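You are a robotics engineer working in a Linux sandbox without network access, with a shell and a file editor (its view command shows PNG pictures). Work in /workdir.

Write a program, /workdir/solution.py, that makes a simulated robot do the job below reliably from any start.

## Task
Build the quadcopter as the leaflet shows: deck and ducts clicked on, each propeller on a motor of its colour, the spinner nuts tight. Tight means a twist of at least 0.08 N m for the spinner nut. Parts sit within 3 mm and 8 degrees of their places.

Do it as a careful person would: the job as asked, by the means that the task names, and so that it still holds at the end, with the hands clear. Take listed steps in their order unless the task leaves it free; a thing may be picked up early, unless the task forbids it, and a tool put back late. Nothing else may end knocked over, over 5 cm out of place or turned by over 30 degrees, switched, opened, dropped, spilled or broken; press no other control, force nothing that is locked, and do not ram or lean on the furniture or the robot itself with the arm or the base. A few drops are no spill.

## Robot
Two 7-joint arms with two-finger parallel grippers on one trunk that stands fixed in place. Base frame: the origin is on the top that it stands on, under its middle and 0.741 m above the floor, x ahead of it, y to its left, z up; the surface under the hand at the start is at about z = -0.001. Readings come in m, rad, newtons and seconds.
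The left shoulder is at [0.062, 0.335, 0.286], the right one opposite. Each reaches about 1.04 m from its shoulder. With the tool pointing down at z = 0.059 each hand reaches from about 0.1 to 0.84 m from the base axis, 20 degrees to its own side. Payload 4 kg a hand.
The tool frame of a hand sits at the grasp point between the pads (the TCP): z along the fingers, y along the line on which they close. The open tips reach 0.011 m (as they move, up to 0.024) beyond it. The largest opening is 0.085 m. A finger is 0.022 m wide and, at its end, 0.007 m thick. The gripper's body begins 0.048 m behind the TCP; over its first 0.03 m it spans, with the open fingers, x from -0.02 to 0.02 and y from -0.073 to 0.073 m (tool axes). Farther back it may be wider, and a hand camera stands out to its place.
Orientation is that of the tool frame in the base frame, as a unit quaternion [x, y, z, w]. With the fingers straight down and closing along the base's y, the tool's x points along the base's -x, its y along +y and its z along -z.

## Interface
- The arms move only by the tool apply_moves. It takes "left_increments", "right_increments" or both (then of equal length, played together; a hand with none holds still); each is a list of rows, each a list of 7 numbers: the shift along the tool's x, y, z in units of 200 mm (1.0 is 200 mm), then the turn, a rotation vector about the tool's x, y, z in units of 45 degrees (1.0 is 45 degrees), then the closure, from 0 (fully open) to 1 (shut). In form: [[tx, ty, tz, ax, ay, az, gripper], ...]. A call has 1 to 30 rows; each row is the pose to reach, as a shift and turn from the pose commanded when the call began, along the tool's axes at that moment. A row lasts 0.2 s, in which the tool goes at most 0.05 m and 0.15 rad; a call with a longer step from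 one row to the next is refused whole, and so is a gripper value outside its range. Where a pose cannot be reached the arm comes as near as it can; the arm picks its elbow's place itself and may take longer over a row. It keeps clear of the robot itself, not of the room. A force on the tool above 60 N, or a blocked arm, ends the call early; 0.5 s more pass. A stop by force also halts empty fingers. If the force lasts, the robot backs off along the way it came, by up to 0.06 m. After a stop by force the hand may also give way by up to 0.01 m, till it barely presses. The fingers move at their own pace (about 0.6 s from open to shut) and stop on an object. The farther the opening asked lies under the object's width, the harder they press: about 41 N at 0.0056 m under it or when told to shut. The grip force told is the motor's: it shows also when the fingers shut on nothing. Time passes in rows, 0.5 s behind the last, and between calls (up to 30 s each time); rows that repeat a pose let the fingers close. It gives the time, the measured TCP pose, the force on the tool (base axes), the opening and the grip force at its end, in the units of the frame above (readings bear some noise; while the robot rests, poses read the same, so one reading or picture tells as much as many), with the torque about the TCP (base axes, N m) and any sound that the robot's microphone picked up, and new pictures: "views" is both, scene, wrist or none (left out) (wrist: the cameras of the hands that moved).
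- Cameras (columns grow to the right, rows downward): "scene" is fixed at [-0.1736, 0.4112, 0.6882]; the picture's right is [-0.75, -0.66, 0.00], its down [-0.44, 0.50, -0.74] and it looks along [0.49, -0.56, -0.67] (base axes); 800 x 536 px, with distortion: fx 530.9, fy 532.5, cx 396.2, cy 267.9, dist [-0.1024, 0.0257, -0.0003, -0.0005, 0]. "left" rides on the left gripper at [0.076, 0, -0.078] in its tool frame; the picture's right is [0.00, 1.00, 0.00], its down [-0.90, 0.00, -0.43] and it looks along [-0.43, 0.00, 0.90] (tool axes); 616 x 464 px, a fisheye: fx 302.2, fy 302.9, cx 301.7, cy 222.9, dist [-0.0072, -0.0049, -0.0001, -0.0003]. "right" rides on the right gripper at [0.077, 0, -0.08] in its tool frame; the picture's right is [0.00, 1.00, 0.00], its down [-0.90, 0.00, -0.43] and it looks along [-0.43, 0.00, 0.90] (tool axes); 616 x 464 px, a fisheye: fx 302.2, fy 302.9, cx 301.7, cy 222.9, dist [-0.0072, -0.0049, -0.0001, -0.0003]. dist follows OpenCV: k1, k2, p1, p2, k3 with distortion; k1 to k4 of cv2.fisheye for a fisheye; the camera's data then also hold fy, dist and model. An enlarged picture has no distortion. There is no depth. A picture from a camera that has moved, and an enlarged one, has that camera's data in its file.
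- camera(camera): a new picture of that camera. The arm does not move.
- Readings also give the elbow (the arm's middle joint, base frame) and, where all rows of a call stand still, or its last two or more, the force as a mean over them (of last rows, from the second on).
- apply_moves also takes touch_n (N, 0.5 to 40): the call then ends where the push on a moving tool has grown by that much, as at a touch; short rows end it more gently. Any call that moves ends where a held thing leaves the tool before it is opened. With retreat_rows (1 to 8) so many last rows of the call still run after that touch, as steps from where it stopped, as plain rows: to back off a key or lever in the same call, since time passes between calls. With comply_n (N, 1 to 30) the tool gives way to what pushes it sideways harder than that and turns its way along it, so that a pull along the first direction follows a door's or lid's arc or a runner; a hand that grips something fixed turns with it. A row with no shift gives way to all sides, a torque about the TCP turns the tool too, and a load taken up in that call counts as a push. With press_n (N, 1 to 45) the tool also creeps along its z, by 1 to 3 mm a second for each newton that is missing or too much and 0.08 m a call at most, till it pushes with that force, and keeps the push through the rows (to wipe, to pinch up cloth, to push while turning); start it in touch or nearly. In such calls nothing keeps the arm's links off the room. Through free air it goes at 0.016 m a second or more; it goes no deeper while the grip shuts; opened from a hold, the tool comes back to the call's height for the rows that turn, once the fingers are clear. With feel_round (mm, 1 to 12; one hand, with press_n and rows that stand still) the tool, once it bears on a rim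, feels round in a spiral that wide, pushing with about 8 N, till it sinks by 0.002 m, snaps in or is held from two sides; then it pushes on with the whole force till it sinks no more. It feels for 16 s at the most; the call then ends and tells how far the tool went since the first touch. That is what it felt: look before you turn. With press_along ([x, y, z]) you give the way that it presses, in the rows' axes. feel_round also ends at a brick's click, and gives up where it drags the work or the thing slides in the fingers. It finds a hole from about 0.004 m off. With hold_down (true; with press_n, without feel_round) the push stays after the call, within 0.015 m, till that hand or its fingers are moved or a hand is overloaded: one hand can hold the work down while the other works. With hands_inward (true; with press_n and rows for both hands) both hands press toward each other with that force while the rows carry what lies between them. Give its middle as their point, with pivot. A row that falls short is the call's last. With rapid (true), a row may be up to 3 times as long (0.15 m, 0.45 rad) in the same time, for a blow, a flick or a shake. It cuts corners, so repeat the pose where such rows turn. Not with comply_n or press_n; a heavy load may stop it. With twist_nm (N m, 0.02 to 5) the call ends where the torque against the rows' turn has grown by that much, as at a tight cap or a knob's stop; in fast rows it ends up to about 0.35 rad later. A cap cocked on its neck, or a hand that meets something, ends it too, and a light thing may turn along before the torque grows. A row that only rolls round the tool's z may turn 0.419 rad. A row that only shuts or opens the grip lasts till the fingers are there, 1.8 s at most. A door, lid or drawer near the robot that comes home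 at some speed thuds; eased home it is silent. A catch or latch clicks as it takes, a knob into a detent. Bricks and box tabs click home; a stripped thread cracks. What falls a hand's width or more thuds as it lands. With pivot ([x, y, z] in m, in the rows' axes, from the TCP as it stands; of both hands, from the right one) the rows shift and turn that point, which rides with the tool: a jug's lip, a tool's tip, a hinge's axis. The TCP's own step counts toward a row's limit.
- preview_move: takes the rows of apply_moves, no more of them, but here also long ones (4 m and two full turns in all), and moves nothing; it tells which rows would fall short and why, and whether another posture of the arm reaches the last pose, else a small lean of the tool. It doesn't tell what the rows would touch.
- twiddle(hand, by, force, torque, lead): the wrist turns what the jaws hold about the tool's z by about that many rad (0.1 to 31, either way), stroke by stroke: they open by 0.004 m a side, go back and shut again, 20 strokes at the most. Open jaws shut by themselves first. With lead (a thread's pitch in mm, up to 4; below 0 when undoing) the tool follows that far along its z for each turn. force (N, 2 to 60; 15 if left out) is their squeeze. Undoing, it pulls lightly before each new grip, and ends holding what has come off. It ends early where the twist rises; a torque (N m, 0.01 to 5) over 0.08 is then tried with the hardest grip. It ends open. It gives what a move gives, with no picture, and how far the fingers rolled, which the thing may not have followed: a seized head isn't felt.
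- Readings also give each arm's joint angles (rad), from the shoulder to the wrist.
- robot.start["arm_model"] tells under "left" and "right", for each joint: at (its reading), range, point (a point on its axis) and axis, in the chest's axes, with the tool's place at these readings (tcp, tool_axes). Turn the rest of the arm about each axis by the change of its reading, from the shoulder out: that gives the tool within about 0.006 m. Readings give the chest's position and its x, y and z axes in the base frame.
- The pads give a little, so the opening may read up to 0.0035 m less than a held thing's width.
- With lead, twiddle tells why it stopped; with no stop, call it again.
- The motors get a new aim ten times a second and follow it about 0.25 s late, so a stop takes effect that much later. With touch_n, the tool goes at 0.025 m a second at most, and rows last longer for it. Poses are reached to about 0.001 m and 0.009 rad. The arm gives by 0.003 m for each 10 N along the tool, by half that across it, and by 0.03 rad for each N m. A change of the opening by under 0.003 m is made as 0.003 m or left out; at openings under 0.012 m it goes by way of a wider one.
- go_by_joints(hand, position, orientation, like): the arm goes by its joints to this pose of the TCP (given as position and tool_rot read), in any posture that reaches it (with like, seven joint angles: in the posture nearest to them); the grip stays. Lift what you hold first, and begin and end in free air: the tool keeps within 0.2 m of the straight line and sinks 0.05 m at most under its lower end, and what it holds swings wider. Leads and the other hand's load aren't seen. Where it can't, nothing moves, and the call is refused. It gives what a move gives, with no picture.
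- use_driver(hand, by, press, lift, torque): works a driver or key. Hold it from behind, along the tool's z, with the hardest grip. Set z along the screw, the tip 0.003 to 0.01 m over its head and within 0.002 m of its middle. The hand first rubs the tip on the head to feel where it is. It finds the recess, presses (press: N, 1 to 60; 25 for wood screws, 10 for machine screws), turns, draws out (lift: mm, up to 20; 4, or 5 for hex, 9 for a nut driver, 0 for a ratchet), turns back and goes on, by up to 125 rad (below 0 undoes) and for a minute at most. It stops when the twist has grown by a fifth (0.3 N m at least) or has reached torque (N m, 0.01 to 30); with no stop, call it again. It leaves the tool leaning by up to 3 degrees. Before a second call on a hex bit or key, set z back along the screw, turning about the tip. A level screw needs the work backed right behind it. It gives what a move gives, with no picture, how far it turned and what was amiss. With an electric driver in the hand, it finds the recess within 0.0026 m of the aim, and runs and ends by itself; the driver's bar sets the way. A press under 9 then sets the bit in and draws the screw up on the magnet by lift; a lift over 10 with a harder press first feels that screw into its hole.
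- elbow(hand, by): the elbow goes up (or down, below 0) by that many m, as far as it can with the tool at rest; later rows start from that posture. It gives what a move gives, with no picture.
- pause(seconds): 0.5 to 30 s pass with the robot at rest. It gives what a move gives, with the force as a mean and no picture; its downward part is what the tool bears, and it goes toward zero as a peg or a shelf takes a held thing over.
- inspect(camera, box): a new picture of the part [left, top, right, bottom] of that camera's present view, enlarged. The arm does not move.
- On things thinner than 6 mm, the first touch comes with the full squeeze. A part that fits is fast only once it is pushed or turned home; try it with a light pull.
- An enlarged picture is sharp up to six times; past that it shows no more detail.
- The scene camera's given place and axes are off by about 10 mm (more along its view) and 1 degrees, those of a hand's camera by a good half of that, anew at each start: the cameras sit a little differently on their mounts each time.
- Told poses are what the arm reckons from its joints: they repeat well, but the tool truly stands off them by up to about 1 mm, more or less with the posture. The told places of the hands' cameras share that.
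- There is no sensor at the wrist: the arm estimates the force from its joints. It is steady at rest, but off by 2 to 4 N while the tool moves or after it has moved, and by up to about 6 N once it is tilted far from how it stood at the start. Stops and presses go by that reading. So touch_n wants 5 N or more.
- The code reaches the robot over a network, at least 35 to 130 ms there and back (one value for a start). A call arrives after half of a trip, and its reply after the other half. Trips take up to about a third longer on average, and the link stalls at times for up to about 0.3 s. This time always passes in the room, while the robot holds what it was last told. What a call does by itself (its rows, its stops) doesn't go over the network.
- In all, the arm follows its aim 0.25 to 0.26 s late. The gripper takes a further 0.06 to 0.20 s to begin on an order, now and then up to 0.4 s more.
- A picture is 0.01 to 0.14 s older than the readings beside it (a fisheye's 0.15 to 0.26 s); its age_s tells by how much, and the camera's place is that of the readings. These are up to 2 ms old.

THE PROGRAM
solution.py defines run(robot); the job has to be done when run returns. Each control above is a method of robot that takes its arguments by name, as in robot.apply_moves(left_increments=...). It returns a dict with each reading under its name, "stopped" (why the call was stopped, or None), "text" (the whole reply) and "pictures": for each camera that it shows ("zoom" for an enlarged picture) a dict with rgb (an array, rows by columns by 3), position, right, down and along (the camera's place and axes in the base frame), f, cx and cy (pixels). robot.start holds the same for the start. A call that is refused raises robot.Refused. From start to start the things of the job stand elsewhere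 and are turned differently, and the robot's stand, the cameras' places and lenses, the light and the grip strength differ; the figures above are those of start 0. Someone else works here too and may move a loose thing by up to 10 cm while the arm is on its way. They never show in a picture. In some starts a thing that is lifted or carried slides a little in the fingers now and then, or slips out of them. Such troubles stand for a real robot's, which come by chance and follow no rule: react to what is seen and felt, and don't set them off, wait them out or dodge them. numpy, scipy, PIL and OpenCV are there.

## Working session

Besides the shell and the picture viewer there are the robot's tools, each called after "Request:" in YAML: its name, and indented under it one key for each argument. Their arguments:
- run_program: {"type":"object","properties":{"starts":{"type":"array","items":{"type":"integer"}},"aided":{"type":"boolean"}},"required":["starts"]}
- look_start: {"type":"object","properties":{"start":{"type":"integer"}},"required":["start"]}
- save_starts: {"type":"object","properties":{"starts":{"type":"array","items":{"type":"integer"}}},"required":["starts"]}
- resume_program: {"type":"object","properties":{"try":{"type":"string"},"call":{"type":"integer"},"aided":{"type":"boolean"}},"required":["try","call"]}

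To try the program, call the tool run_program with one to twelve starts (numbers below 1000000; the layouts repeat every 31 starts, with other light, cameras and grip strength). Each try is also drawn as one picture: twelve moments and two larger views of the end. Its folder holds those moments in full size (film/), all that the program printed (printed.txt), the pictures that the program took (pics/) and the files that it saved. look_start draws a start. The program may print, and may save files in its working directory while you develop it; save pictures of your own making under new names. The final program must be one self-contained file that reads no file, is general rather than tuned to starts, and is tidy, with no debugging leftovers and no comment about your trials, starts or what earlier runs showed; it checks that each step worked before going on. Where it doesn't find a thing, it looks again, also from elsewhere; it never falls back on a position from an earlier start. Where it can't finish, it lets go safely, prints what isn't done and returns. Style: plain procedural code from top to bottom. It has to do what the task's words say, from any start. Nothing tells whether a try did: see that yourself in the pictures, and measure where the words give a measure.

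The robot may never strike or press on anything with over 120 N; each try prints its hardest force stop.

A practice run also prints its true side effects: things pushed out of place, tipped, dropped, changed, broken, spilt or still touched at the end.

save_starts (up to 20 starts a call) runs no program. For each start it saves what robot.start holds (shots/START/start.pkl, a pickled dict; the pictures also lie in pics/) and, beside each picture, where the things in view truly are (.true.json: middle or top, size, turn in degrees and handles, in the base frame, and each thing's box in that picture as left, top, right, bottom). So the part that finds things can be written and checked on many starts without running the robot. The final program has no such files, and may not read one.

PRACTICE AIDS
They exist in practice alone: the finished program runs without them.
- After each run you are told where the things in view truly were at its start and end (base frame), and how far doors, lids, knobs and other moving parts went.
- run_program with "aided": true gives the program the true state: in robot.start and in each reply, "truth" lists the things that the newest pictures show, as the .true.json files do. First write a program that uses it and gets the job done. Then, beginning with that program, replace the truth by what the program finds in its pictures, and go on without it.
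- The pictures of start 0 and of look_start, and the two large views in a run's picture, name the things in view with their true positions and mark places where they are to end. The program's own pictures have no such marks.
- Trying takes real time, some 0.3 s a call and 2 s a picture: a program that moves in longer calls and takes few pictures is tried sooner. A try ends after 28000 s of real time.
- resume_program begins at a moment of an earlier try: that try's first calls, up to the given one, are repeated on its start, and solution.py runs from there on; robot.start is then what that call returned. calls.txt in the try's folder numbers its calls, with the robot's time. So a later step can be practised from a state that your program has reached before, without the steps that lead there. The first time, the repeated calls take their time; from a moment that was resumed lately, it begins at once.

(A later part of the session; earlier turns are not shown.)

```bash
cd /workdir && cat src/d_vision.py src/e_arms.py
```

```text
# ---------------------------------------------------------------- pictures

def project(view, points):
    local = (points - view["pose"][:3, 3]) @ view["pose"][:3, :3]
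    x, y, z = local[..., 0], local[..., 1], local[..., 2]
    if view.get("model") == "fisheye":
        r = np.hypot(x, y) + 1e-9
        theta = np.arctan2(r, z)
        scale = theta * np.polyval([*view["dist"][::-1], 1], np.minimum(theta, 1.5) ** 2) / r
    else:
        scale = 1 / np.maximum(z, 1e-3)
    return np.stack([view["cx"] + view["f"] * x * scale, view["cy"] + view.get("fy", view["f"]) * y * scale], -1)


def in_picture(view, pixels, margin=0):
    rows, columns = view["rgb"].shape[:2]
    return ((pixels >= margin) & (pixels <= np.array([columns, rows]) - 1 - margin)).all(-1)


def sample(image, pixels):
    """The image at a two-dimensional array of pixels."""
    return cv2.remap(image, np.clip(pixels, -9, 9999).astype(np.float32), None, cv2.INTER_LINEAR,
                     borderMode=cv2.BORDER_REPLICATE)


def edge_offsets(view, points, normals, reach):
    """How far along its normal each contour sample finds an edge, and how clear that edge is (0 to 1)."""
    rays = points - view["pose"][:3, 3]
    pixel = np.median(np.linalg.norm(rays, axis=1)) / view["f"]
    step = max(0.7 * pixel, reach / 12)
    count = int(np.ceil(reach / step)) + 3
    offsets = np.arange(-count, count + 1) * step
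    image = cv2.GaussianBlur(view["rgb"].astype(np.float32), (0, 0), max(0.8, 0.7 * step / pixel))
    line = points[:, None] + offsets[None, :, None] * normals[:, None]
    along = np.cross(normals, unit(rays))[:, None]
    profile = sum(sample(image, project(view, line + k * along)) for k in (-0.3, 0, 0.3)) / 3 + 14
    change = (profile[:, 2:] - profile[:, :-2]) / ndimage.uniform_filter1d(profile, 15, axis=1)[:, 1:-1]
    light = change.mean(2, keepdims=True)
    strength = np.sqrt(light[..., 0] ** 2 + 3 * ((change - light) ** 2).sum(2))
    before, middle, after, offsets = strength[:, :-2], strength[:, 1:-1], strength[:, 2:], offsets[2:-2]
    clear = middle ** 2 / (middle ** 2 + 0.06 ** 2) * (middle > before) * (middle >= after)
    best = np.arange(len(points)), (clear * np.sqrt(middle) * np.exp(-(offsets / reach) ** 2)).argmax(1)
    fine = 0.5 * (before - after)[best] / np.minimum((before + after - 2 * middle)[best], -1e-6)
    return offsets[best[1]] + step * np.clip(fine, -0.5, 0.5), clear[best]


def chroma(rgb):
    level = np.log(cv2.GaussianBlur(rgb.astype(np.float32), (0, 0), 0.9) + 4)
    return level[..., [0, 2]] - level[..., [1]]


def colour_cast(rgb):
    """How far a camera's colours are off, judged by the wooden top that fills most of its picture."""
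    values = chroma(rgb)[rgb.max(2) > 45]
    wood = WOOD
    for radius in (0.2, 0.15, 0.1, 0.1):
        near = values[np.linalg.norm(values - wood, axis=1) < radius]
        wood = np.median(near, 0) if len(near) else wood
    return wood - WOOD


def colour_mask(view, colour):
    if "masks" not in view:
        a, b = np.moveaxis(chroma(view["rgb"]) - np.float32(view["cast"]), 2, 0)
        hue, depth = (np.degrees(np.arctan2(-b, a)) + 60) % 360 - 60, np.hypot(a, b)
        warm, stray = 0.45 * a - 0.89 * b, np.abs(0.89 * a + 0.45 * b)
        lit = cv2.blur(view["rgb"].max(2), (3, 3)) > 16
        masks = {name: lit & (hue > low) & (hue < high) & (depth > least) for name, (low, high, least) in HUES.items()}
        masks["grey"] = (warm < 0.26) & (depth < 0.33)
        masks["wood"] = lit & (warm > 0.29) & (warm < 0.85) & (stray < 0.14)
        view["masks"] = {name: mask.astype(np.uint8) * 255 for name, mask in masks.items()}
    return view["masks"][colour]


def visible_patches(model, pose, view, others=()):
    eye = view["pose"][:3, 3]
    points, normals = apply(pose, model["patches"][:, :3]), model["patches"][:, 3:6] @ pose[:3, :3].T
    seen = ((unit(eye - points) * normals).sum(1) > 0.35) & (normals[:, 2] > -0.2) & in_picture(view, project(view, points))
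    seen[seen] = ~hidden((points + 0.5 * normals)[seen], eye, [(model, pose), *others, *view["bodies"]])
    return points[seen], model["patches"][seen, 6].astype(int)


def colour_match(view, points, colours):
    """The share of the patches that show their colour; points holds one row of places for each trial."""
    total = np.zeros(len(points))
    for index in set(colours):
        total += sample(colour_mask(view, COLOURS[index]), project(view, points[:, colours == index])).sum(1) / 255
    return total / max(len(colours), 1)


def edge_directions(view, blur):
    """A picture of the edges' doubled direction, widened by blur pixels so that near misses still score."""
    level = cv2.GaussianBlur(np.log(view["rgb"].astype(np.float32) + 14), (0, 0), blur)
    light = level.mean(2, keepdims=True)
    level = 0.58 * light + 1.7 * (level - light)
    gx, gy = (cv2.Sobel(level, -1, *order) * (2.5 * blur / 8) for order in ((1, 0), (0, 1)))
    xx, yy, xy = (gx * gx).sum(2), (gy * gy).sum(2), (gx * gy).sum(2)
    peak = cv2.dilate(xx + yy, np.ones((2 * int(2 * blur) + 1,) * 2, np.uint8))
    return (np.stack([xx - yy, 2 * xy], -1) / (np.sqrt(peak * (xx + yy)) + 0.12 ** 2)[..., None]).astype(np.float32)


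def search(model, guesses, view, reach, step, axes=(X, Y), others=(), keep=3):
    """Slides each guess over a grid along two axes and returns the poses that suit the picture best."""
    pixel = np.linalg.norm(guesses[0][:3, 3] - view["pose"][:3, 3]) / view["f"]
    directions = edge_directions(view, max(1.0, 0.55 * step / pixel))
    ticks = np.arange(-np.ceil(reach / step), np.ceil(reach / step) + 1) * step
    grid = np.array([a * axes[0] + b * axes[1] for a in ticks for b in ticks if np.hypot(a, b) <= reach + step])[:, None]
    found = []
    for guess in guesses:
        points, normals = contours(model, guess, view, others)
        if len(points) < 12:
            continue
        stride = len(points) // 160 + 1
        points, normals = points[::stride], normals[::stride]
        nx, ny = unit(project(view, points + normals) - project(view, points)).T
        seen = sample(directions, project(view, points + grid))
        score = np.maximum(seen[..., 0] * (nx * nx - ny * ny) + seen[..., 1] * 2 * nx * ny, 0).mean(1)
        patches, colours = visible_patches(model, guess, view, others)
        score += 0.6 * colour_match(view, patches + grid, colours)
        found.append((score.max(), shift(*grid[score.argmax(), 0]) @ guess))
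    best = []
    for _, pose in sorted(found, key=lambda entry: -entry[0]):
        if all(gap(pose, other)[0] > 4 or gap(pose, other)[1] > 20 * DEG for other in best):
            best.append(pose)
        if len(best) == keep:
            break
    return best


def fit(model, pose, views, spread, axes=HERE, others=(), reaches=(1.5, 0.9, 0.55, 0.35)):
    """Draws the model onto the edges in the views. Spread is how far (mm, then degrees) it is expected to move.

    Returns the pose, the shares of the edges and of the colours that agree, and what the pictures alone tell.
    """
    first = pose
    basis = np.kron(np.eye(2), axes[:3, :3])
    prior = basis @ np.diag((np.array(spread) * [1, 1, 1, DEG, DEG, DEG]) ** -2.0) @ basis.T
    for reach in reaches:
        rows, offsets, clear, scales = [], [], [], []
        for view in views:
            points, normals = contours(model, pose, view, others)
            if len(points) >= 12:
                pixel = np.median(np.linalg.norm(points - view["pose"][:3, 3], axis=1)) / view["f"]
                offset, clarity = edge_offsets(view, points, normals, max(reach, 2.2 * pixel))
                rows.append(np.hstack([normals, np.cross(points - pose[:3, 3], normals)]))
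                offsets.append(offset)
                clear.append(clarity)
                scales.append(np.full(len(points), max(reach, 2.2 * pixel)))
        if not rows:
            return {"pose": first, "edges": 0.0, "colours": 0.0, "score": 0.0, "certainty": np.zeros((6, 6))}
        rows, offsets, clear, scales = np.vstack(rows), np.hstack(offsets), np.hstack(clear), np.hstack(scales)
        back = np.r_[first[:3, 3] - pose[:3, 3], rotvec_of(first @ inverse(pose))]
        motion = np.zeros(6)
        for softness in (1, 0.7, 0.5, 0.4, 0.4, 0.4):
            weights = clear / (1 + ((offsets - rows @ motion) / (softness * scales)) ** 2) ** 2 / (0.12 + 0.25 * scales) ** 2
            certainty = rows.T @ (rows * weights[:, None])
            motion = np.linalg.solve(certainty + prior, rows.T @ (weights * offsets) + prior @ back)
        pose = nudged(pose, motion)
    edges = np.mean((clear > 0.3) * np.exp(-((offsets - rows @ motion) / (0.8 * scales)) ** 2))
    patches = [(view, *visible_patches(model, pose, view, others)) for view in views]
    agreeing = sum(len(colours) * colour_match(view, points[None], colours)[0] for view, points, colours in patches)
    colours = agreeing / max(1, sum(len(entry[2]) for entry in patches))
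    return {"pose": pose, "edges": edges, "colours": colours, "score": edges * min(1.0, 0.3 + colours), "certainty": certainty}


def best_fit(model, poses, views, spread, **more):
    fits = [fit(model, pose, views, spread, **more) for pose in poses]
    return max(fits, key=lambda result: result["score"], default={"score": 0.0, "edges": 0.0, "colours": 0.0})


# ---------------------------------------------------------------- what is known of the robot and the room

CELL = 4.0
CELLS = np.moveaxis(np.mgrid[-200:1000:CELL, -1000:760:CELL, 0:1], 0, 3)[:, :, 0]
world = {}


def note(reply):
    """Keeps the readings of a reply."""
    world["readings"].update({key: value for key, value in reply.items() if key != "pictures"})
    heard = [line for line in reply["text"].splitlines() if line.startswith("heard")]
    world["snapped"] |= any("snap" in line or "click" in line for line in heard)
    return reply


def reading(hand, name):
    return np.array(world["readings"][f"{hand}_{name}"], float)


def tool_pose(hand):
    return shift(*1000 * reading(hand, "position")) @ turn(Rotation.from_quat(reading(hand, "tool_rot")).as_rotvec())


def opening_of(hand):
    return 1000 * float(reading(hand, "opening"))


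def joints_of(hand):
    return reading(hand, "joint angles")


def other_hand(hand):
    return "left" if hand == "right" else "right"


def told_pose(picture):
    axes = Rotation.from_matrix(np.array([picture["right"], picture["down"], picture["along"]]).T)
    return shift(*1000 * np.array(picture["position"])) @ turn(axes.as_rotvec())


def set_up(robot):
    world.clear()
    world.update(robot=robot, readings={}, arms={}, views=[], fixtures=[], room=None, table=0.0, snapped=False)
    world["things"] = [{"kind": name, "pose": None, "state": "lost", "failures": []}
                       for name, facts in KINDS.items() for _ in range(facts["count"])]
    note(robot.start)
    chest = shift(*1000 * np.array(robot.start["chest position"]))
    chest[:3, :3] = np.array(robot.start["chest axes"]).T
    for hand in HANDS:
        told, picture = robot.start["arm_model"][hand], robot.start["pictures"][hand]
        world["arms"][hand] = {
            "at": np.array(told["at"]), "range": np.array(told["range"]), "tool": tool_pose(hand), "aim": tool_pose(hand), "samples": 1,
            "points": apply(chest, 1000 * np.array(told["point"])), "axes": unit(np.array(told["axis"]) @ chest[:3, :3].T),
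            "lens": picture, "mount": inverse(tool_pose(hand)) @ told_pose(picture), "error": np.eye(4),
            "cast": colour_cast(picture["rgb"]), "table": 0.0, "closure": 0.0, "load": None, "width": 0.0,
            "parked": False, "calibrated": False}
        home = shift(290, 70, 340) @ pointing(0.3) if hand == "left" else shift(340, 80, 580) @ pointing(0.25, 0.35)
        world["arms"][hand]["home"] = posture(hand, shift(*shoulder_of(hand)[:2]) @ home)
    world["fixtures"].append((stand_model(), HERE, 8))


# ---------------------------------------------------------------- reach

def forward(hand, joints):
    """For rows of joint angles: the tool's poses, and a point on each joint's axis with that axis."""
    arm = world["arms"][hand]
    change = np.atleast_2d(joints) - arm["at"]
    steps = np.tile(np.eye(4), (len(change), 7, 1, 1))
    steps[..., :3, :3] = Rotation.from_rotvec((change[..., None] * arm["axes"]).reshape(-1, 3)).as_matrix().reshape(-1, 7, 3, 3)
    steps[..., :3, 3] = arm["points"] - np.einsum("nkij,kj->nki", steps[..., :3, :3], arm["points"])
    for k in range(1, 7):
        steps[:, k] = steps[:, k - 1] @ steps[:, k]
    points = np.einsum("nkij,kj->nki", steps[..., :3, :3], arm["points"]) + steps[..., :3, 3]
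    return steps[:, 6] @ arm["tool"], points, np.einsum("nkij,kj->nki", steps[..., :3, :3], arm["axes"])


def shoulder_of(hand):
    points = world["arms"][hand]["points"]
    return np.r_[points[0, :2], points[1, 2]]


def in_reach(hand, pose):
    wrist = apply(pose, -309.5 * Z) - shoulder_of(hand)
    return 262 < np.linalg.norm(wrist) < 722 and np.hypot(*wrist[:2]) > 150


def posture(hand, pose):
    """Joint angles with the elbow up that put the tool at the pose, or None."""
    if not in_reach(hand, pose):
        return None
    arm = world["arms"][hand]
    wrist = apply(pose, -309.5 * Z) - shoulder_of(hand)
    span, bearing = np.linalg.norm(wrist), np.arctan2(wrist[1], wrist[0])
    lean = np.arccos(wrist[2] / span) - np.arccos((421 ** 2 + span ** 2 - 314 ** 2) / (2 * 421 * span))
    bend = np.arccos((span ** 2 - 421 ** 2 - 314 ** 2) / (2 * 421 * 314))
    sense = np.sign(arm["axes"][0, 2])
    joints = np.array([sense * bearing, lean, 0, bend, 0, PI - lean - bend, sense * wrap(yaw_of(pose) - bearing)])
    dislike = np.array([0, 0, 1, 0, 0.08, 0, 0])
    for _ in range(30):
        tool, points, axes = (value[0] for value in forward(hand, joints))
        error = np.r_[(pose[:3, 3] - tool[:3, 3]) / 300, rotvec_of(pose @ inverse(tool))]
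        jacobian = np.hstack([np.cross(axes, tool[:3, 3] - points) / 300, axes]).T
        step = np.linalg.solve(jacobian.T @ jacobian + 2e-4 * np.diag(dislike + 0.1), jacobian.T @ error - 2e-4 * dislike * joints)
        joints = joints + step * min(1, 0.5 / (np.abs(step).max() + 1e-9))
        if np.abs(step).max() < 0.004:
            break
    joints[6] = wrap(joints[6])
    room = np.array([0.2, 0.05, 2.2, 0.04, 0.5, 0.06, 0.25])
    inside = (joints > arm["range"][:, 0] + room) & (joints < arm["range"][:, 1] - room)
    return joints if inside.all() and np.linalg.norm(error) < 0.01 else None


def pointing(yaw, tilt=0.0):
    """The tool pointing down with its camera toward yaw; a tilt above zero brings the camera on top."""
    return turn(Z * yaw) @ turn(X * PI) @ turn(Y * tilt)


# ---------------------------------------------------------------- keeping clear

def tip_reach(opening):
    """How far the finger tips stand beyond the TCP."""
    return np.sqrt(57.15 ** 2 - (opening / 2 - 5.4) ** 2) - 32.4


def hand_balls(opening):
    """Balls (x, y, z, radius) that fill the gripper in the tool's axes; fingers first."""
    half, tip, balls = opening / 2, tip_reach(opening), []
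    for side in (-1, 1):
        balls += [(x, side * (half + y), tip - 1, 1) for x in (-10, -5, 0, 5, 10) for y in (1, 6)]
        balls += [(x, side * (half + 3.5), tip - z, 3.5) for x in (-7.5, 7.5) for z in (5, 11, 18, 26, 34)]
        balls += [(0, side * (half + 6.5), tip - z, 6) for z in (10, 20, 30)]
    for side in (-1, 1):
        balls += [(x, side * (half + y), tip - z, 9) for x in (-7, 7) for y, z in ((9, 45), (25, 51))]
        balls += [(0, side * (half / 2 + 45), tip / 2 - 64, 15), (0, side * 58, -76, 16), (0, side * (half / 2 + 10), -58, 20)]
        balls += [(0, side * 25, -85, 22), (57, side * 30, -158, 22)]
    balls += [(-41, 0, -93, 20), (-41, 0, -112, 20), (83, 0, -97, 22), (55, 0, -114, 12), (57, 0, -158, 22)]
    return np.array(balls + [(0, 0, -z, 41) for z in (125, 160, 200, 240, 275)], float)


def arm_balls(hand, joints, opening):
    """For rows of joint angles: the centres of the balls that fill hand and arm, and their radii; the base last."""
    tools, points, axes = forward(hand, joints)
    balls = hand_balls(opening)
    centres, radii = [np.einsum("nij,kj->nki", tools[:, :3, :3], balls[:, :3]) + tools[:, None, :3, 3]], list(balls[:, 3])
    for joint, radius in ((5, 42), (3, 50), (1, 50)):
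        centres += [points[:, [joint]] + side * 22 * axes[:, [joint]] for side in (-1, 1)]
        radii += [radius] * 2
        if joint > 1:
            centres += [points[:, [joint]] * (1 - t) + points[:, [joint - 2]] * t for t in np.arange(1, 7) / 7]
            radii += [radius] * 6
    centres += [np.tile([*shoulder_of(hand)[:2], z], (len(tools), 1, 1)) for z in range(240, 0, -30)]
    return np.concatenate(centres, 1), np.array(radii + [49] * 8)


def distance_to(model, pose, points):
    local = apply(inverse(pose), points)
    nearest = np.full(len(points), 1e4)
    for at, hx, hy, corner, z0, z1, wall in model["solids"]:
        x, y, z = apply(at, local).T
        dx, dy, dz = np.abs(x) - hx, np.abs(y) - hy, np.maximum(z0 - z, z - z1)
        side = np.hypot(np.maximum(dx, 0), np.maximum(dy, 0)) + np.minimum(np.maximum(dx, dy), 0) - corner
        side = np.maximum(side, -side - wall)
        nearest = np.minimum(nearest, np.hypot(np.maximum(side, 0), np.maximum(dz, 0)) + np.minimum(np.maximum(side, dz), 0))
    return nearest


def stand_model():
    """The camera mast between the arms and the plates under them."""
    model = new_model()
    add_solid(model, HERE, 112, 112, 56, -20, 100)
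    add_solid(model, shift(-30), 190, 64, 10, 60, 135)
    add_solid(model, shift(0, 0, 80) @ turn(-Y * 15 * DEG), 60, 60, 30, 0, 700)
    add_solid(model, shift(-130), 200, 200, 30, 700, 950)
    for hand in HANDS:
        add_solid(model, shift(*shoulder_of(hand)[:2]), 102, 102, 0, -20, 1)
    return finished(model)


def middle_of(thing, pose=None):
    return apply(thing["pose"] if pose is None else pose, KINDS[thing["kind"]]["height"] / 2 * Z)


def on_map(values, points):
    return ndimage.map_coordinates(values, ((points - CELLS[0, 0])[:, :2] / CELL).T, order=1, mode="nearest")


def room_distance(points):
    """The distance to the walls, to the leaflets that lean back from the bare top, and to whatever else stands on it."""
    room, height = world["room"], points[:, 2] - world["table"]
    if room is None:
        return height - 280
    depth, side = (points @ room["axes"])[:, :2].T
    leaning = 0.88 * on_map(room["leaflets"], points - 0.5 * np.clip(height, 0, 270)[:, None] * room["axes"][:, 0]) - 4
    return np.min([side - room["right"] - 4, room["back"] - depth - 4, np.maximum(leaning, height - 275),
                   np.maximum(on_map(room["clutter"], points), height - 135)], axis=0)


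def clearance(hand, joints, opening, load=None, ignore=(), berth=1.0, rival_joints=None):
    """For rows of joint angles: the room (mm) beyond the margins that arm, hand and load have. Below zero is too near.

    Berth is the margin of the fingers and the load to the parts; the load is a thing and its pose in the tool's axes.
    The other arm counts as parked unless its joint angles are given.
    """
    centres, radii = arm_balls(hand, joints, opening)
    base, centres, radii = centres[:, -10:], centres[:, :-12], radii[:-12]
    slack = np.where(radii > 41, 20.0, np.where(radii > 8, 3.0, 0.0))
    if load:
        rim = apply(load[1], KINDS[load[0]["kind"]]["model"]["edges"][::5, :3])
        tools = forward(hand, joints)[0]
        centres = np.concatenate([np.einsum("nij,kj->nki", tools[:, :3, :3], rim) + tools[:, None, :3, 3], centres], 1)
        radii, slack = np.r_[np.zeros(len(rim)), radii], np.r_[np.zeros(len(rim)), slack]
    own = np.linalg.norm(centres[:, :, None] - base[:, None], axis=3).min(2) - 58 + np.where(radii > 42, 1e3, slack)
    points, sizes = centres.reshape(-1, 3), np.tile(radii + slack, len(centres))
    room = np.minimum(own.ravel(), points[:, 2] - world["arms"][hand]["table"] + 2 - berth)
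    room = np.minimum(room, room_distance(points) - berth)
    for model, pose, margin in world["fixtures"]:
        room = np.minimum(room, distance_to(model, pose, points) - max(margin, min(berth, 8)))
    for thing in world["things"]:
        if not any(thing is skipped for skipped in ignore) and thing["state"] in ("loose", "seated"):
            near = np.linalg.norm(points - middle_of(thing), axis=1) < KINDS[thing["kind"]]["radius"] + sizes + berth + 30
            if near.any():
                room[near] = np.minimum(room[near], distance_to(KINDS[thing["kind"]]["model"], thing["pose"], points[near]) - berth)
    rival = other_hand(hand)
    theirs, their_radii = arm_balls(rival, world["arms"][rival]["home"] if rival_joints is None else rival_joints, opening_of(rival))
    large = sizes > 5
    apart = np.linalg.norm(points[large, None] - theirs[0, their_radii > 5], axis=2) - their_radii[their_radii > 5]
    room[large] = np.minimum(room[large], apart.min(1) - 20)
    return (room - sizes).reshape(len(centres), -1).min(1)


def clear_posture(hand, pose, opening, load=None, ignore=(), berth=1.0):
    joints = posture(hand, pose)
    return joints if joints is not None and clearance(hand, joints, opening, load, ignore, berth)[0] >= 0 else None


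def between(a, b, step=0.04):
    weights = np.array([1, 1, 0.6, 1, 0.5, 0.5, 0.25])
    return np.linspace(a, b, int(np.abs((b - a) * weights).max() / step) + 3)


def find_route(hand, goal):
    """Postures from the present one to the goal with a free straight way from each to the next, or None."""
    start, opening, load = joints_of(hand), opening_of(hand), world["arms"][hand]["load"]
    rival = joints_of(other_hand(hand))
    tight = np.minimum(clearance(hand, [start, goal], opening, load, berth=10, rival_joints=rival) - 1.5, 0)

    def free(a, b):
        path = between(a, b)
        ramp = np.clip(1.5 - np.arange(len(path)) / 5, 0, 1)
        least = np.minimum(tight[0] * ramp * (a is start), tight[1] * ramp[::-1] * (b is goal))
        return (clearance(hand, path, opening, load, berth=10, rival_joints=rival) >= least).all()

    if free(start, goal):
        return [start, goal]
    ends, dice = forward(hand, [start, goal, (start + goal) / 2])[0], np.random.default_rng(0)
    vias = [shift(0, 0, z) @ end for z in (35, 80, 160) for end in ends]
    for k in range(120):
        aside = np.r_[dice.normal(0, 40 + k, 2), dice.uniform(20, 120 + 2 * k), 0, 0, dice.normal(0, 0.4)]
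        end = ends[k % 3] if k % 2 else shift(*ends[k % 3][:3, 3]) @ pointing(yaw_of(ends[k % 3]))
        vias.append(nudged(end, aside))
    heads, tails = [[start]], [[goal]]
    for via in vias:
        joints = clear_posture(hand, via, opening, load, berth=10)
        if joints is None:
            continue
        head = next((way for way in heads[:8] if free(way[-1], joints)), None)
        tail = next((way for way in tails[:8] if free(joints, way[0])), None)
        if head and tail:
            return [*head, joints, *tail]
        if head:
            heads.append([*head, joints])
        if tail:
            tails.append([joints, *tail])
    return None


# ---------------------------------------------------------------- moving

def track_aim(hand, aim=None):
    """Keeps up with the commanded pose, from which rows count; aim is where the last call should have left it.

    The joints move in steps, so the readings scatter round that pose and are averaged.
    """
    arm, told = world["arms"][hand], tool_pose(hand)
    if aim is None or gap(aim, told)[0] > 1.6 or gap(aim, told)[1] > 0.012:
        arm.update(aim=told, samples=0)
    else:
        arm["samples"] = min(arm["samples"] + 1, 3 if gap(aim, arm["aim"])[0] > 100 else 6)
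        arm["aim"] = nudged(aim, np.r_[told[:3, 3] - aim[:3, 3], rotvec_of(told @ inverse(aim))] / arm["samples"])


def send(hand, poses, **options):
    """Takes the tool through the poses; the reply tells if it was stopped."""
    arm = world["arms"][hand]
    for first in range(0, len(poses), 30):
        part = poses[first:first + 30]
        steps = [inverse(arm["aim"]) @ pose for pose in part]
        rows = [np.r_[step[:3, 3] / 200, rotvec_of(step) / (PI / 4), arm["closure"]].tolist() for step in steps]
        reply = note(world["robot"].apply_moves(**{f"{hand}_increments": rows}, **options))
        track_aim(hand, None if reply["stopped"] or "press_n" in options else part[-1])
        if reply["stopped"] or gap(tool_pose(hand), part[-1])[0] > 8 or gap(tool_pose(hand), part[-1])[1] > 0.03:
            break
    return reply


def glide(hand, pose, step=15.0, **options):
    """Goes to the pose in a straight line, by so many mm a row."""
    start = world["arms"][hand]["aim"]
    distance, angle = gap(start, pose)
    count = int(max(distance / step, angle / 0.1)) + 1
    motion = np.r_[pose[:3, 3] - start[:3, 3], rotvec_of(pose @ inverse(start))]
    return send(hand, [nudged(start, motion * (k + 1) / count) for k in range(count)] + [pose], **options)


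def arrive(hand, pose, step=8.0):
    return not glide(hand, pose, step)["stopped"] and gap(tool_pose(hand), pose)[0] < 2


def set_opening(hand, opening):
    arm = world["arms"][hand]
    arm["closure"] = float(np.clip(1 - opening / 85.5, 0, 1))
    return send(hand, [arm["aim"]])


def adopt(hand, joints):
    """Lets the arm take up a posture by its joints."""
    pose = forward(hand, joints)[0][0]
    try:
        note(world["robot"].go_by_joints(hand=hand, position=(pose[:3, 3] / 1000).tolist(), like=joints.tolist(),
                                         orientation=Rotation.from_matrix(pose[:3, :3]).as_quat().tolist()))
    except world["robot"].Refused:
        return
    track_aim(hand)


def travel(hand, pose):
    """Takes the tool to a pose in free air along a way that keeps clear of everything known."""
    world["arms"][hand]["parked"] = False
    goal = posture(hand, pose)
    for _ in range(3):
        route = None if goal is None else find_route(hand, goal)
        if route is None:
            return False
        poses = [world["arms"][hand]["aim"]]
        for tool in forward(hand, np.vstack([between(a, b, 0.004) for a, b in zip(route, route[1:])]))[0]:
            distance, angle = gap(poses[-1], tool)
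            if distance > min(32, 10 * len(poses), 6 + 0.6 * gap(tool, pose)[0]) or angle > 0.105:
                poses.append(tool)
        if send(hand, poses[1:] + [pose] * 2)["stopped"]:
            return False
        distance, angle = gap(tool_pose(hand), pose)
        elbows = forward(hand, [goal, joints_of(hand)])[1][:, 3]
        astray = np.linalg.norm(elbows[0] - elbows[1]) > 60 or np.abs(joints_of(hand) - goal)[4:].max() > 0.9
        if distance < 25 and angle < 0.15 and astray:
            adopt(hand, goal)
        if distance < 4 and angle < 0.03:
            return True
    return False


def park(hand):
    """Puts an arm where it is out of the other one's way."""
    arm = world["arms"][hand]
    if not arm["parked"]:
        arm["parked"] = travel(hand, forward(hand, arm["home"])[0][0])
    return arm["parked"]
```

```bash
cd /workdir && cat src/f_measure.py src/g_survey.py
```

```text
# ---------------------------------------------------------------- measuring

def gripper_model(opening):
    """What the gripper hides from its camera."""
    model, half, tip = new_model(), opening / 2, tip_reach(opening)
    for side in (-1, 1):
        add_solid(model, shift(0, side * (half + 3.5)), 23.4, 8.2, 0, tip - 40, tip + 0.7)
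        add_solid(model, shift(0, side * (half + 9)), 20, 12, 0, tip - 40, tip - 1)
        add_solid(model, shift(0, side * (half + 36)), 30, 72, 0, -80, tip - 33)
    add_solid(model, HERE, 60, 90, 0, -200, -52)
    return finished(model)


def camera_at(hand, tool):
    """The hand's camera as it would stand with the tool at a pose."""
    arm = world["arms"][hand]
    return {**arm["lens"], "pose": tool @ arm["mount"] @ arm["error"], "bodies": [(gripper_model(opening_of(hand)), tool)]}


def view_of(hand, picture):
    arm, told = world["arms"][hand], told_pose(picture)
    tool = told @ inverse(arm["mount"])
    if arm["load"]:
        move_thing(arm["load"][0], tool @ arm["load"][1])
    return {**picture, "hand": hand, "told": told, "tool": tool, "pose": told @ arm["error"], "cast": arm["cast"],
            "bodies": [(gripper_model(opening_of(hand)), tool)]}


def close_up(hand, points, margin):
    """An enlarged picture of some points in the room and a margin round them."""
    camera = camera_at(hand, tool_pose(hand))
    rows, columns = camera["rgb"].shape[:2]
    pixels = project(camera, np.atleast_2d(points))
    margin *= camera["f"] / np.linalg.norm(np.atleast_2d(points) - camera["pose"][:3, 3], axis=1).min()
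    half = int(np.clip(np.ptp(pixels, axis=0).max() / 2 + margin, 45, 190))
    u, v = (int(value) for value in np.clip((pixels.min(0) + pixels.max(0)) / 2, half, [columns - half, 0.86 * rows - half]))
    reply = world["robot"].inspect(camera=hand, box=[u - half, v - half, u + half, v + half])
    return view_of(hand, reply["pictures"]["zoom"])


def portrait(hand, model, pose, margin):
    """An enlarged picture of what the hand's camera should see of a part."""
    points = contours(model, pose, camera_at(hand, tool_pose(hand)))[0]
    return close_up(hand, points if len(points) else pose[:3, 3], margin)


def things_of(name, *states):
    return [thing for thing in world["things"] if name in (None, thing["kind"]) and (not states or thing["state"] in states)]


def move_thing(thing, pose):
    """Notes a new pose; what sits on the frame goes with it."""
    thing["pose"] = pose
    for part in world["things"]:
        if thing["kind"] == "frame" and part["state"] == "seated":
            part["pose"] = pose @ part["on_frame"]


def model_of(name):
    """The model to look for; that of the frame includes the parts that sit on it."""
    model = KINDS[name]["model"]
    for thing in world["things"]:
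        if name == "frame" and thing["state"] == "seated":
            part, at = KINDS[thing["kind"]]["model"], thing["on_frame"]
            model = {**model, "solids": model["solids"] + [(solid[0] @ inverse(at), *solid[1:]) for solid in part["solids"]]}
            for key, ways in (("edges", (3, 6)), ("limbs", (3,)), ("patches", (3,))):
                rows = part[key].copy()
                rows[:, :3] = apply(at, rows[:, :3])
                for k in ways:
                    rows[:, k:k + 3] = rows[:, k:k + 3] @ at[:3, :3].T
                model[key] = np.vstack([model[key], rows])
    return model


def neighbours(thing):
    """The other parts that may hide some of a thing."""
    reach = KINDS[thing["kind"]]["radius"] + 70
    return [(KINDS[other["kind"]]["model"], other["pose"]) for other in world["things"]
            if other is not thing and other["state"] != "lost" and (thing["kind"], other["state"]) != ("frame", "seated")
            and np.linalg.norm(middle_of(other) - middle_of(thing)) < reach + KINDS[other["kind"]]["radius"]]


def turned(name, pose, rotvec):
    """The pose turned about the part's middle."""
    middle = apply(pose, KINDS[name]["height"] / 2 * Z)
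    return shift(*middle) @ turn(rotvec) @ shift(*-middle) @ pose


def at_rest(name, pose, table):
    """The nearest pose in which the part lies flat on the table or its holder; None if it lies askew."""
    for rest in KINDS[name]["rests"]:
        flat = turn(Z * yaw_of(pose @ inverse(rest))) @ rest
        flat[:3, 3] = *pose[:2, 3], table + rest[2, 3]
        distance, angle = gap(flat, pose)
        if distance < 5 and angle < 7 * DEG:
            return flat
    return None


def agrees(found, least=0.42):
    return found["edges"] > least and found["edges"] + found["colours"] / 2 > 0.85


def sight(hand, thing, reach):
    """Measures a resting part anew, up to reach from where it was; False if it is not there."""
    name = thing["kind"]
    model = model_of(name)
    view, others = portrait(hand, model, thing["pose"], reach + 3), neighbours(thing)
    flat = at_rest(name, thing["pose"], world["arms"][hand]["table"])
    pose, spread = (thing["pose"], (4, 4, 2, 6, 6, 8)) if flat is None else (flat, (4, 4, 0.3, 0.1, 0.1, 8))
    step = 1.5 / KINDS[name]["radius"]
    guesses = [turned(name, pose, Z * k * step) for k in range(-2, 3)]
    found = fit(model, pose, [view], spread, others=others)
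    if found["edges"] < 0.55 or gap(found["pose"], pose)[0] > 1.2:
        starts = search(model, guesses, view, reach, 1.2, others=others)
        found = best_fit(model, starts + [pose], [view], spread, others=others)
    if agrees(found):
        move_thing(thing, found["pose"])
    return agrees(found)


def sight_load(hand):
    """Measures how a part sits in the hand; False if it is not there."""
    arm = world["arms"][hand]
    thing, held = arm["load"]
    name = thing["kind"]
    model = model_of(name)
    view = portrait(hand, model, tool_pose(hand) @ held, 8)
    tool, pose = view["tool"], thing["pose"]
    found = fit(model, pose, [view], (1.5, 0.5, 0.3, 1, 2, 4), axes=tool)
    if found["edges"] < 0.6 or gap(found["pose"], pose)[0] > 1.2:
        guesses = [turned(name, shift(*z * tool[:3, 2]) @ pose, a * DEG * tool[:3, 1])
                   for a in range(-20, 21, 5) for z in (-2, 0, 2, 4, 6)]
        starts = search(model, guesses, view, 6, 1.0, axes=(tool[:3, 0], tool[:3, 1] / 4))
        found = best_fit(model, starts + [pose], [view], (2, 0.5, 1.5, 1, 5, 4), axes=tool)
    if agrees(found):
        arm["load"] = thing, inverse(tool) @ found["pose"]
        move_thing(thing, found["pose"])
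    return agrees(found)


def solve_mount(hand, sightings, pose):
    """The error of the camera's mount and the flat pose of a part that reconcile several sightings of it."""
    def error_of(values):
        return shift(*values[:3]) @ turn(values[3:6] / 200)

    def pose_of(values):
        return shift(*values[6:9]) @ turn(Z * values[9] / 200)

    def misfit(values):
        rows = [values[:6] / [5, 5, 5, 2, 2, 2]]
        for view, found in sightings:
            seen = view["told"] @ error_of(values) @ inverse(view["pose"]) @ found["pose"]
            doubt = 4 * np.linalg.inv(found["certainty"] + 1e-6 * np.eye(6)) + np.diag([0.15] * 3 + [0.002] * 3) ** 2
            difference = np.r_[seen[:3, 3] - values[6:9], rotvec_of(seen @ inverse(pose_of(values)))]
            rows.append(np.linalg.solve(np.linalg.cholesky(doubt), difference))
        return np.hstack(rows)

    solution = least_squares(misfit, np.r_[np.zeros(6), pose[:3, 3], 200 * yaw_of(pose)], loss="soft_l1", f_scale=2)
    return error_of(solution.x), pose_of(solution.x), np.abs(solution.fun).max()


def calibrate(hand, thing):
    """Learns how the hand's camera sits on its mount, and the table's height, by looking at one part from all sides."""
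    arm, name, sightings, mounts = world["arms"][hand], thing["kind"], [], []
    middle, model = middle_of(thing), model_of(name)
    bearing = np.arctan2(*(middle - shoulder_of(hand))[1::-1])
    stands = [shift(*middle) @ pointing(bearing + yaw * DEG, tilt * DEG) @ shift(-aside, 0, -height) for yaw, tilt, aside, height in
              ((0, 0, 30, 190), (115, 0, 0, 75), (0, 0, 0, 75), (-115, 0, 0, 75), (-90, -18, 0, 85), (-90, 25, 0, 85),
               (0, 25, 0, 85), (0, -18, 0, 85))]
    stands = [stand for stand in stands if clear_posture(hand, stand, 85, berth=10) is not None][:6]
    if len(stands) < 5 or not park(other_hand(hand)):
        return False
    pose, error = thing["pose"], arm["error"]
    for stand in stands:
        if travel(hand, stand):
            view = close_up(hand, middle_of(thing, pose), KINDS[name]["radius"] + 24)
            view["pose"] = view["told"] @ error
            guesses = [shift(0, 0, z) @ turned(name, pose, Z * a * DEG) for a in (-3, 3) for z in (-9, 0, 9)]
            starts = search(model, guesses, view, 28, 2, keep=1)
            found = best_fit(model, starts, [view], (8, 8, 8, 2, 2, 8), reaches=(3, 1.5, 0.9, 0.55, 0.35))
            if not agrees(found):
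                thing["state"] = "lost"
                return False
            sightings.append((view, found))
            mounts.append(inverse(tool_pose(hand)) @ view["told"])
            error, pose, worst = solve_mount(hand, sightings, pose)
    if len(sightings) < 5 or worst > 8:
        return False
    mount = shift(*np.mean(mounts, 0)[:3, 3]) @ turn(np.mean([rotvec_of(mount) for mount in mounts], 0))
    arm.update(error=error, mount=mount, table=pose[2, 3], calibrated=True)
    world["table"] = np.mean([arm["table"] for arm in world["arms"].values() if arm["calibrated"]])
    return True


# ---------------------------------------------------------------- mapping the table

def grown(mask, margin):
    """A mask of the map widened by so many mm, or narrowed if they are below zero."""
    if margin < 0:
        return ~grown(~mask, -margin)
    return cv2.distanceTransform((~mask).astype(np.uint8), cv2.DIST_L2, 5) <= margin / CELL + 0.01


def without_specks(mask, least):
    _, labels, stats, _ = cv2.connectedComponentsWithStats(mask.astype(np.uint8))
    return mask & (stats[labels, cv2.CC_STAT_AREA] >= least)


def unhidden(hand, camera, points, joints):
    """Which points a hand's camera sees past its fingers, the mast and the arms, whose postures are given."""
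    eye, pixels = camera["pose"][:3, 3], project(camera, points)
    seen = in_picture(camera, pixels, 3) & (np.linalg.norm(pixels - [camera["cx"], camera["cy"]], axis=1) < camera["f"])
    seen[seen] = ~hidden(points[seen], eye, [*camera["bodies"], world["fixtures"][0][:2]])
    for arm in HANDS:
        centres, radii = arm_balls(arm, joints[arm], 85)
        large = radii > (40 if arm == hand else 8)
        offsets = centres[0, large] - eye
        along = unit(points[seen] - eye) @ offsets.T
        seen[seen] = ~((along > 0) & ((offsets ** 2).sum(1) - along ** 2 < (radii[large] + 3) ** 2)).any(1)
    return seen


def chart(view):
    """Lays a wide picture out on the map: which cells it shows, and which of them are bare wood."""
    arm = world["arms"][view["hand"]]
    view.update(pose=view["told"] @ arm["error"], table=arm["table"], doubt=0 if arm["calibrated"] else 12)
    cells, eye = CELLS + arm["table"] * Z, view["pose"][:3, 3]
    distance = np.linalg.norm(cells - eye, axis=2)
    seen = distance < min(1.6 * eye[2], 570)
    seen[seen] = unhidden(view["hand"], view, cells[seen], view["joints"])
    light = view["rgb"].max(2)
    even = np.abs(np.log((light + 12.0) / (cv2.medianBlur(light, 11) + 12.0))) < 0.3
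    strange = without_specks(~((colour_mask(view, "wood") > 0) & even), 16)
    view.update(pixels=project(view, cells).astype(np.float32), seen=seen, explained=np.zeros_like(seen),
                weight=(grown(seen, -12 - view["doubt"]) * (400 / distance) ** 6).astype(np.float32))
    view["bare"] = seen & (sample(cv2.blur(strange.astype(np.float32), (3, 3)), view["pixels"]) < 0.2)


def shadow_of(view, model, pose):
    """The cells that a body covers in a wide picture."""
    eye, mask = view["pose"][:3, 3], np.zeros(CELLS.shape[:2], np.uint8)
    ring = np.array([(np.cos(a), np.sin(a), 0) for a in (np.arange(16) + 0.5) * PI / 8])
    for at, hx, hy, corner, z0, z1, _ in model["solids"]:
        rim = np.sign(ring) * [hx, hy, 0] + corner * ring
        rays = apply(pose @ inverse(at), np.vstack([rim + z0 * Z, rim + z1 * Z])) - eye
        if rays[:, 2].max() < -20:
            cells = (eye + rays * (view["table"] - eye[2]) / rays[:, 2:] - CELLS[0, 0]) / CELL
            cv2.fillConvexPoly(mask, cv2.convexHull(np.round(cells[:, 1::-1]).astype(np.int32)), 1)
    return mask > 0


def covered_cells(view):
    """The cells that the known parts cover in a wide picture."""
    mask = np.zeros_like(view["seen"])
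    for thing in things_of(None, "loose", "seated", "held"):
        mask |= shadow_of(view, KINDS[thing["kind"]]["model"], thing["pose"])
    return mask


def room_axes(rim):
    """The directions of the walls, from the cells where the bare top ends."""
    def sharpness(yaw):
        counts = [np.histogram(values, 800, (-1200, 1200))[0] for values in (rim @ turn(Z * yaw)[:3, :2]).T]
        return (ndimage.gaussian_filter1d(np.array(counts, float), 1.5) ** 2).sum()

    return turn(Z * max(np.arange(-25, 25, 0.25) * DEG, key=sharpness))[:3, :3]


def extremes(pick, lanes, values, mask, default):
    """For each lane of the map, the least or greatest value among its cells in the mask."""
    result = np.full(lanes.max() + 1, float(default))
    pick.at(result, lanes[mask], values[mask])
    return result


def draw_map():
    """Works out the walls, the leaflets and the clutter from all wide pictures."""
    views = world["views"]
    for view in views:
        known = [covered_cells(view)] + [shadow_of(view, model, pose) for model, pose, _ in world["fixtures"][1:]]
        view["explained"] |= grown(np.any(known, axis=0), 12 + view["doubt"]) & view["seen"]
    seen, bare = (np.any([view[key] for view in views], axis=0) for key in ("seen", "bare"))
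    safe = sum(view["weight"] * (grown(view["bare"] | view["explained"], -6 - view["doubt"]) - 0.5) for view in views) > 0
    top = ndimage.binary_fill_holes(without_specks(grown(grown(bare | safe, -8), 8), 1200))
    axes = room_axes(CELLS[top & grown(seen & ~top, CELL)])
    depth, side = np.moveaxis(CELLS @ axes[:, :2], 2, 0)
    rows, columns = (np.round((values - values.min()) / CELL).astype(int) for values in (depth, side))
    front = np.sort(depth[top])[25]
    right = np.percentile(extremes(np.minimum, rows, side, top, 1e4)[np.unique(rows[top])], 25)
    right = min(right, shoulder_of("right") @ axes[:, 1] - 100)
    farthest = ndimage.grey_closing(extremes(np.maximum, columns, depth, top, front), 31)
    foot = np.percentile(farthest[np.unique(columns[top & (np.abs(side - right - 360) < 170)])], 35)
    first_gap = extremes(np.minimum, columns, depth, ~top & (depth > foot - 4), 1e4)
    open_top = depth < ndimage.grey_closing(np.minimum(first_gap, foot + 195), 15)[columns]
    stand = distance_to(*world["fixtures"][0][:2], CELLS.reshape(-1, 3)).reshape(seen.shape) < 24
    clutter = grown(open_top & (depth > front) & (side > right), -20 - max(view["doubt"] for view in views)) & ~safe & ~stand
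    clutter &= grown(seen, -32) | (CELLS[..., 0] > 150)
    clutter &= grown(without_specks(clutter, 70), 80)
    world["room"] = {"axes": axes, "front": front, "right": right, "foot": foot,
                     "back": np.clip(np.sort(depth[top])[-25], foot + 150, foot + 195),
                     "inside": (depth > front) & (depth < farthest[columns]) & (side > right),
                     "leaflets": CELL * ndimage.distance_transform_edt(open_top | (side < right + 70) | (depth > foot + 150)),
                     "clutter": CELL * ndimage.distance_transform_edt(~clutter)}


# ---------------------------------------------------------------- finding the parts

def candidates(view, name):
    """The places where a wide picture shows something of such a part's size and colour, the nearest first."""
    facts, eye = KINDS[name], view["pose"][:3, 3]
    unknown = grown(view["seen"], -8) & world["room"]["inside"] & ~grown(covered_cells(view), 4)
    coloured = sample(colour_mask(view, facts["colour"]), view["pixels"]) > 127
    level, spots = apply(facts["rests"][0], facts["height"] / 2 * Z)[2], []
    for mask in (~view["bare"], coloured):
        solid = grown(grown(ndimage.binary_fill_holes(mask & unknown), -CELL), CELL)
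        count, labels, stats, centres = cv2.connectedComponentsWithStats(solid.astype(np.uint8))
        for k in range(1, count):
            spot = CELLS[0, 0] + np.r_[CELL * centres[k, ::-1], view["table"]]
            spot += (eye - spot) * level / (eye - spot)[2]
            sized = facts["area"][0] < stats[k, cv2.CC_STAT_AREA] * CELL ** 2 < facts["area"][1]
            if sized and all(np.linalg.norm(spot - other) > 12 for other in spots):
                patch = labels == k
                if coloured[patch].mean() > 0.1 and view["bare"][grown(patch, 14) & ~grown(patch, 4)].mean() > 0.4:
                    spots.append(spot)
    return sorted(spots, key=lambda spot: np.linalg.norm(spot - eye))


def recognise(view, thing, spot):
    """Tells from an enlarged picture whether the part lies at a spot, and if so notes its pose."""
    name, arm = thing["kind"], world["arms"][view["hand"]]
    facts, model, eye = KINDS[name], model_of(name), view["pose"][:3, 3]
    step, starts = np.clip(facts["radius"] / 16, 1.2, 4), []
    for rest in facts["rests"] if arm["calibrated"] else facts["rests"][:1]:
        middle = apply(rest, facts["height"] / 2 * Z)
        centre = spot + (eye - spot) * (arm["table"] + middle[2] - spot[2]) / (eye - spot)[2]
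        period = 2 * PI / (facts["symmetry"] if abs(rest[2, 2]) > 0.9 else 1)
        yaws = np.arange(0, period, 1.8 * step / facts["radius"])
        starts += search(model, [shift(*centre) @ turn(Z * yaw) @ shift(*-middle) @ rest for yaw in yaws], view,
                         0.2 * facts["radius"] + 8, step)
    spread = (4, 4, 0.2, 0.1, 0.1, 8) if arm["calibrated"] else (8, 8, 6, 0.7, 0.7, 8)
    found = best_fit(model, starts, [view], spread, reaches=(step + 1, 1.5, 0.9, 0.55, 0.35))
    if not agrees(found, 0.68 if name == "nut" else 0.58):
        return False
    thing.update(state="loose", view=view)
    move_thing(thing, found["pose"])
    return True


def wide_view(hand):
    view = view_of(hand, world["robot"].camera(camera=hand)["pictures"][hand])
    view["joints"] = {arm: joints_of(arm) for arm in HANDS}
    chart(view)
    world["views"].append(view)
    return view


def take_stock(hand):
    """Takes a wide picture, adds it to the map and looks in it for the parts that are missing."""
    view = wide_view(hand)
    draw_map()
    for name in KINDS:
        for spot in candidates(view, name)[:6] if things_of(name, "lost") else ():
            known = on_map(covered_cells(view).astype(float), spot[None])[0] > 0.5
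            if things_of(name, "lost") and not known:
                recognise(close_up(hand, spot, 1.2 * KINDS[name]["radius"] + 8), things_of(name, "lost")[0], spot)
    draw_map()


def look_at(spot, distance, twist=0.0):
    """Points a hand's camera at a spot on the table and takes stock from there; twist varies the side it looks from."""
    loaded = [hand for hand in HANDS if world["arms"][hand]["load"]]
    around = spot + np.array([(x, y, 0) for x in (-70, 0, 70) for y in (-70, 0, 70)])
    stands = []
    for hand, yaw, tilt in itertools.product(loaded or HANDS, range(-135, 136, 45), (0, 15, -15, 30, -30, 42, -42)):
        bearing = np.arctan2(*(spot - shoulder_of(hand))[1::-1])
        cost = abs(tilt) / 15 + abs(yaw * DEG - twist) / 2 + 1.5 * world["arms"][hand]["parked"]
        stands.append((cost, hand, shift(*spot) @ pointing(bearing + yaw * DEG, tilt * DEG) @ shift(0, 0, -distance)))
    tries = 0
    for _, hand, stand in sorted(stands, key=lambda entry: entry[0]):
        joints = {hand: clear_posture(hand, stand, 85, world["arms"][hand]["load"], berth=25),
                  other_hand(hand): world["arms"][other_hand(hand)]["home"]}
        if joints[hand] is None or unhidden(hand, {**camera_at(hand, stand), "bodies": []}, around, joints).mean() < 0.5:
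            continue
        if park(other_hand(hand)) and travel(hand, stand):
            if not loaded:
                set_opening(hand, 85.5)
            take_stock(hand)
            return True
        tries += 1
        if tries == 3:
            break
    return False


def sweep(twist, whole):
    """Looks over the table from the wall on the right leftward: all of it, or only till nothing is missing."""
    visited = []
    while whole or things_of(None, "lost"):
        room = world["room"]
        spots = [room["axes"] @ [depth, room["right"] + 110 + 220 * k, world["table"]]
                 for k in range(4) for depth in (room["front"] + 150, room["foot"] - 40)[::(-1) ** k]]
        spots = [spot for spot in spots if all(np.linalg.norm(spot - before) > 110 for before in visited)]
        if not spots:
            break
        visited.append(spots[0])
        look_at(spots[0], 310, twist)


def find_lost():
    """Looks for the parts that are not where they were: first round there, then all over the table."""
    for thing in things_of(None, "lost"):
        for distance in (190, 310, 150):
            if thing["state"] == "lost" and thing["pose"] is not None:
                look_at(np.r_[middle_of(thing)[:2], world["table"]], distance, wrap(2.0 * len(world["views"]), 4.6))
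    sweep(wrap(2.0 * len(world["views"]), 4.6), False)


def reconsider(hand):
    """Reads a camera's earlier pictures again, once its mount is known."""
    for thing in things_of(None, "loose"):
        view = thing["view"]
        if view["hand"] == hand:
            middle = apply(inverse(view["pose"]), middle_of(thing))
            view["pose"], thing["state"] = view["told"] @ world["arms"][hand]["error"], "lost"
            recognise(view, thing, apply(view["pose"], middle))
    for view in world["views"]:
        chart(view)
    draw_map()


def add_holder():
    """Notes the wooden board with pegs that the propellers come on."""
    pegs = np.array([thing["pose"][:3, 3] for name in ("orange", "green") for thing in things_of(name, "loose")
                     if thing["pose"][2, 3] > world["table"] + 8])
    if len(pegs) > 1:
        along = np.linalg.svd(pegs - pegs.mean(0))[2][0]
        pose = shift(*pegs.mean(0)[:2], world["table"]) @ turn(Z * np.arctan2(along[1], along[0]))
        model = new_model()
        add_solid(model, HERE, 2 * np.abs(apply(inverse(pose), pegs)[:, 0]).max() + 42, 88, 0, 0, 8)
        for x, y, _ in apply(inverse(pose), pegs):
            add_solid(model, shift(x, y), 6, 6, 3, 8, 28)
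        world["fixtures"].append((finished(model), pose, 1))


def survey():
    """Maps the table, beginning high over its middle, finds the parts and calibrates the cameras on a duct."""
    for hand in HANDS:
        glide(hand, shift(0, 0, max(0, 320 - tool_pose(hand)[2, 3])) @ tool_pose(hand))
    park("left")
    for yaw in (60, 0, -70):
        if travel("right", shift(*shoulder_of("right")[:2]) @ shift(270, 170, 320) @ pointing(yaw * DEG, 22 * DEG)):
            wide_view("right")
    if not world["views"]:
        return
    draw_map()
    sweep(0.0, True)
    for hand in ("right", "left") * 2:
        ducts = things_of("duct", "loose")
        places = np.array([middle_of(duct) for duct in ducts]).reshape(-1, 3)
        reach = np.linalg.norm((places - shoulder_of(hand))[:, :2], axis=1)
        for k in np.argsort(0.3 * np.abs(reach - 430) - np.minimum(room_distance(places), 220)):
            if not world["arms"][hand]["calibrated"] and calibrate(hand, ducts[k]):
                reconsider(hand)
        sweep(1.2, False)
    add_holder()
```

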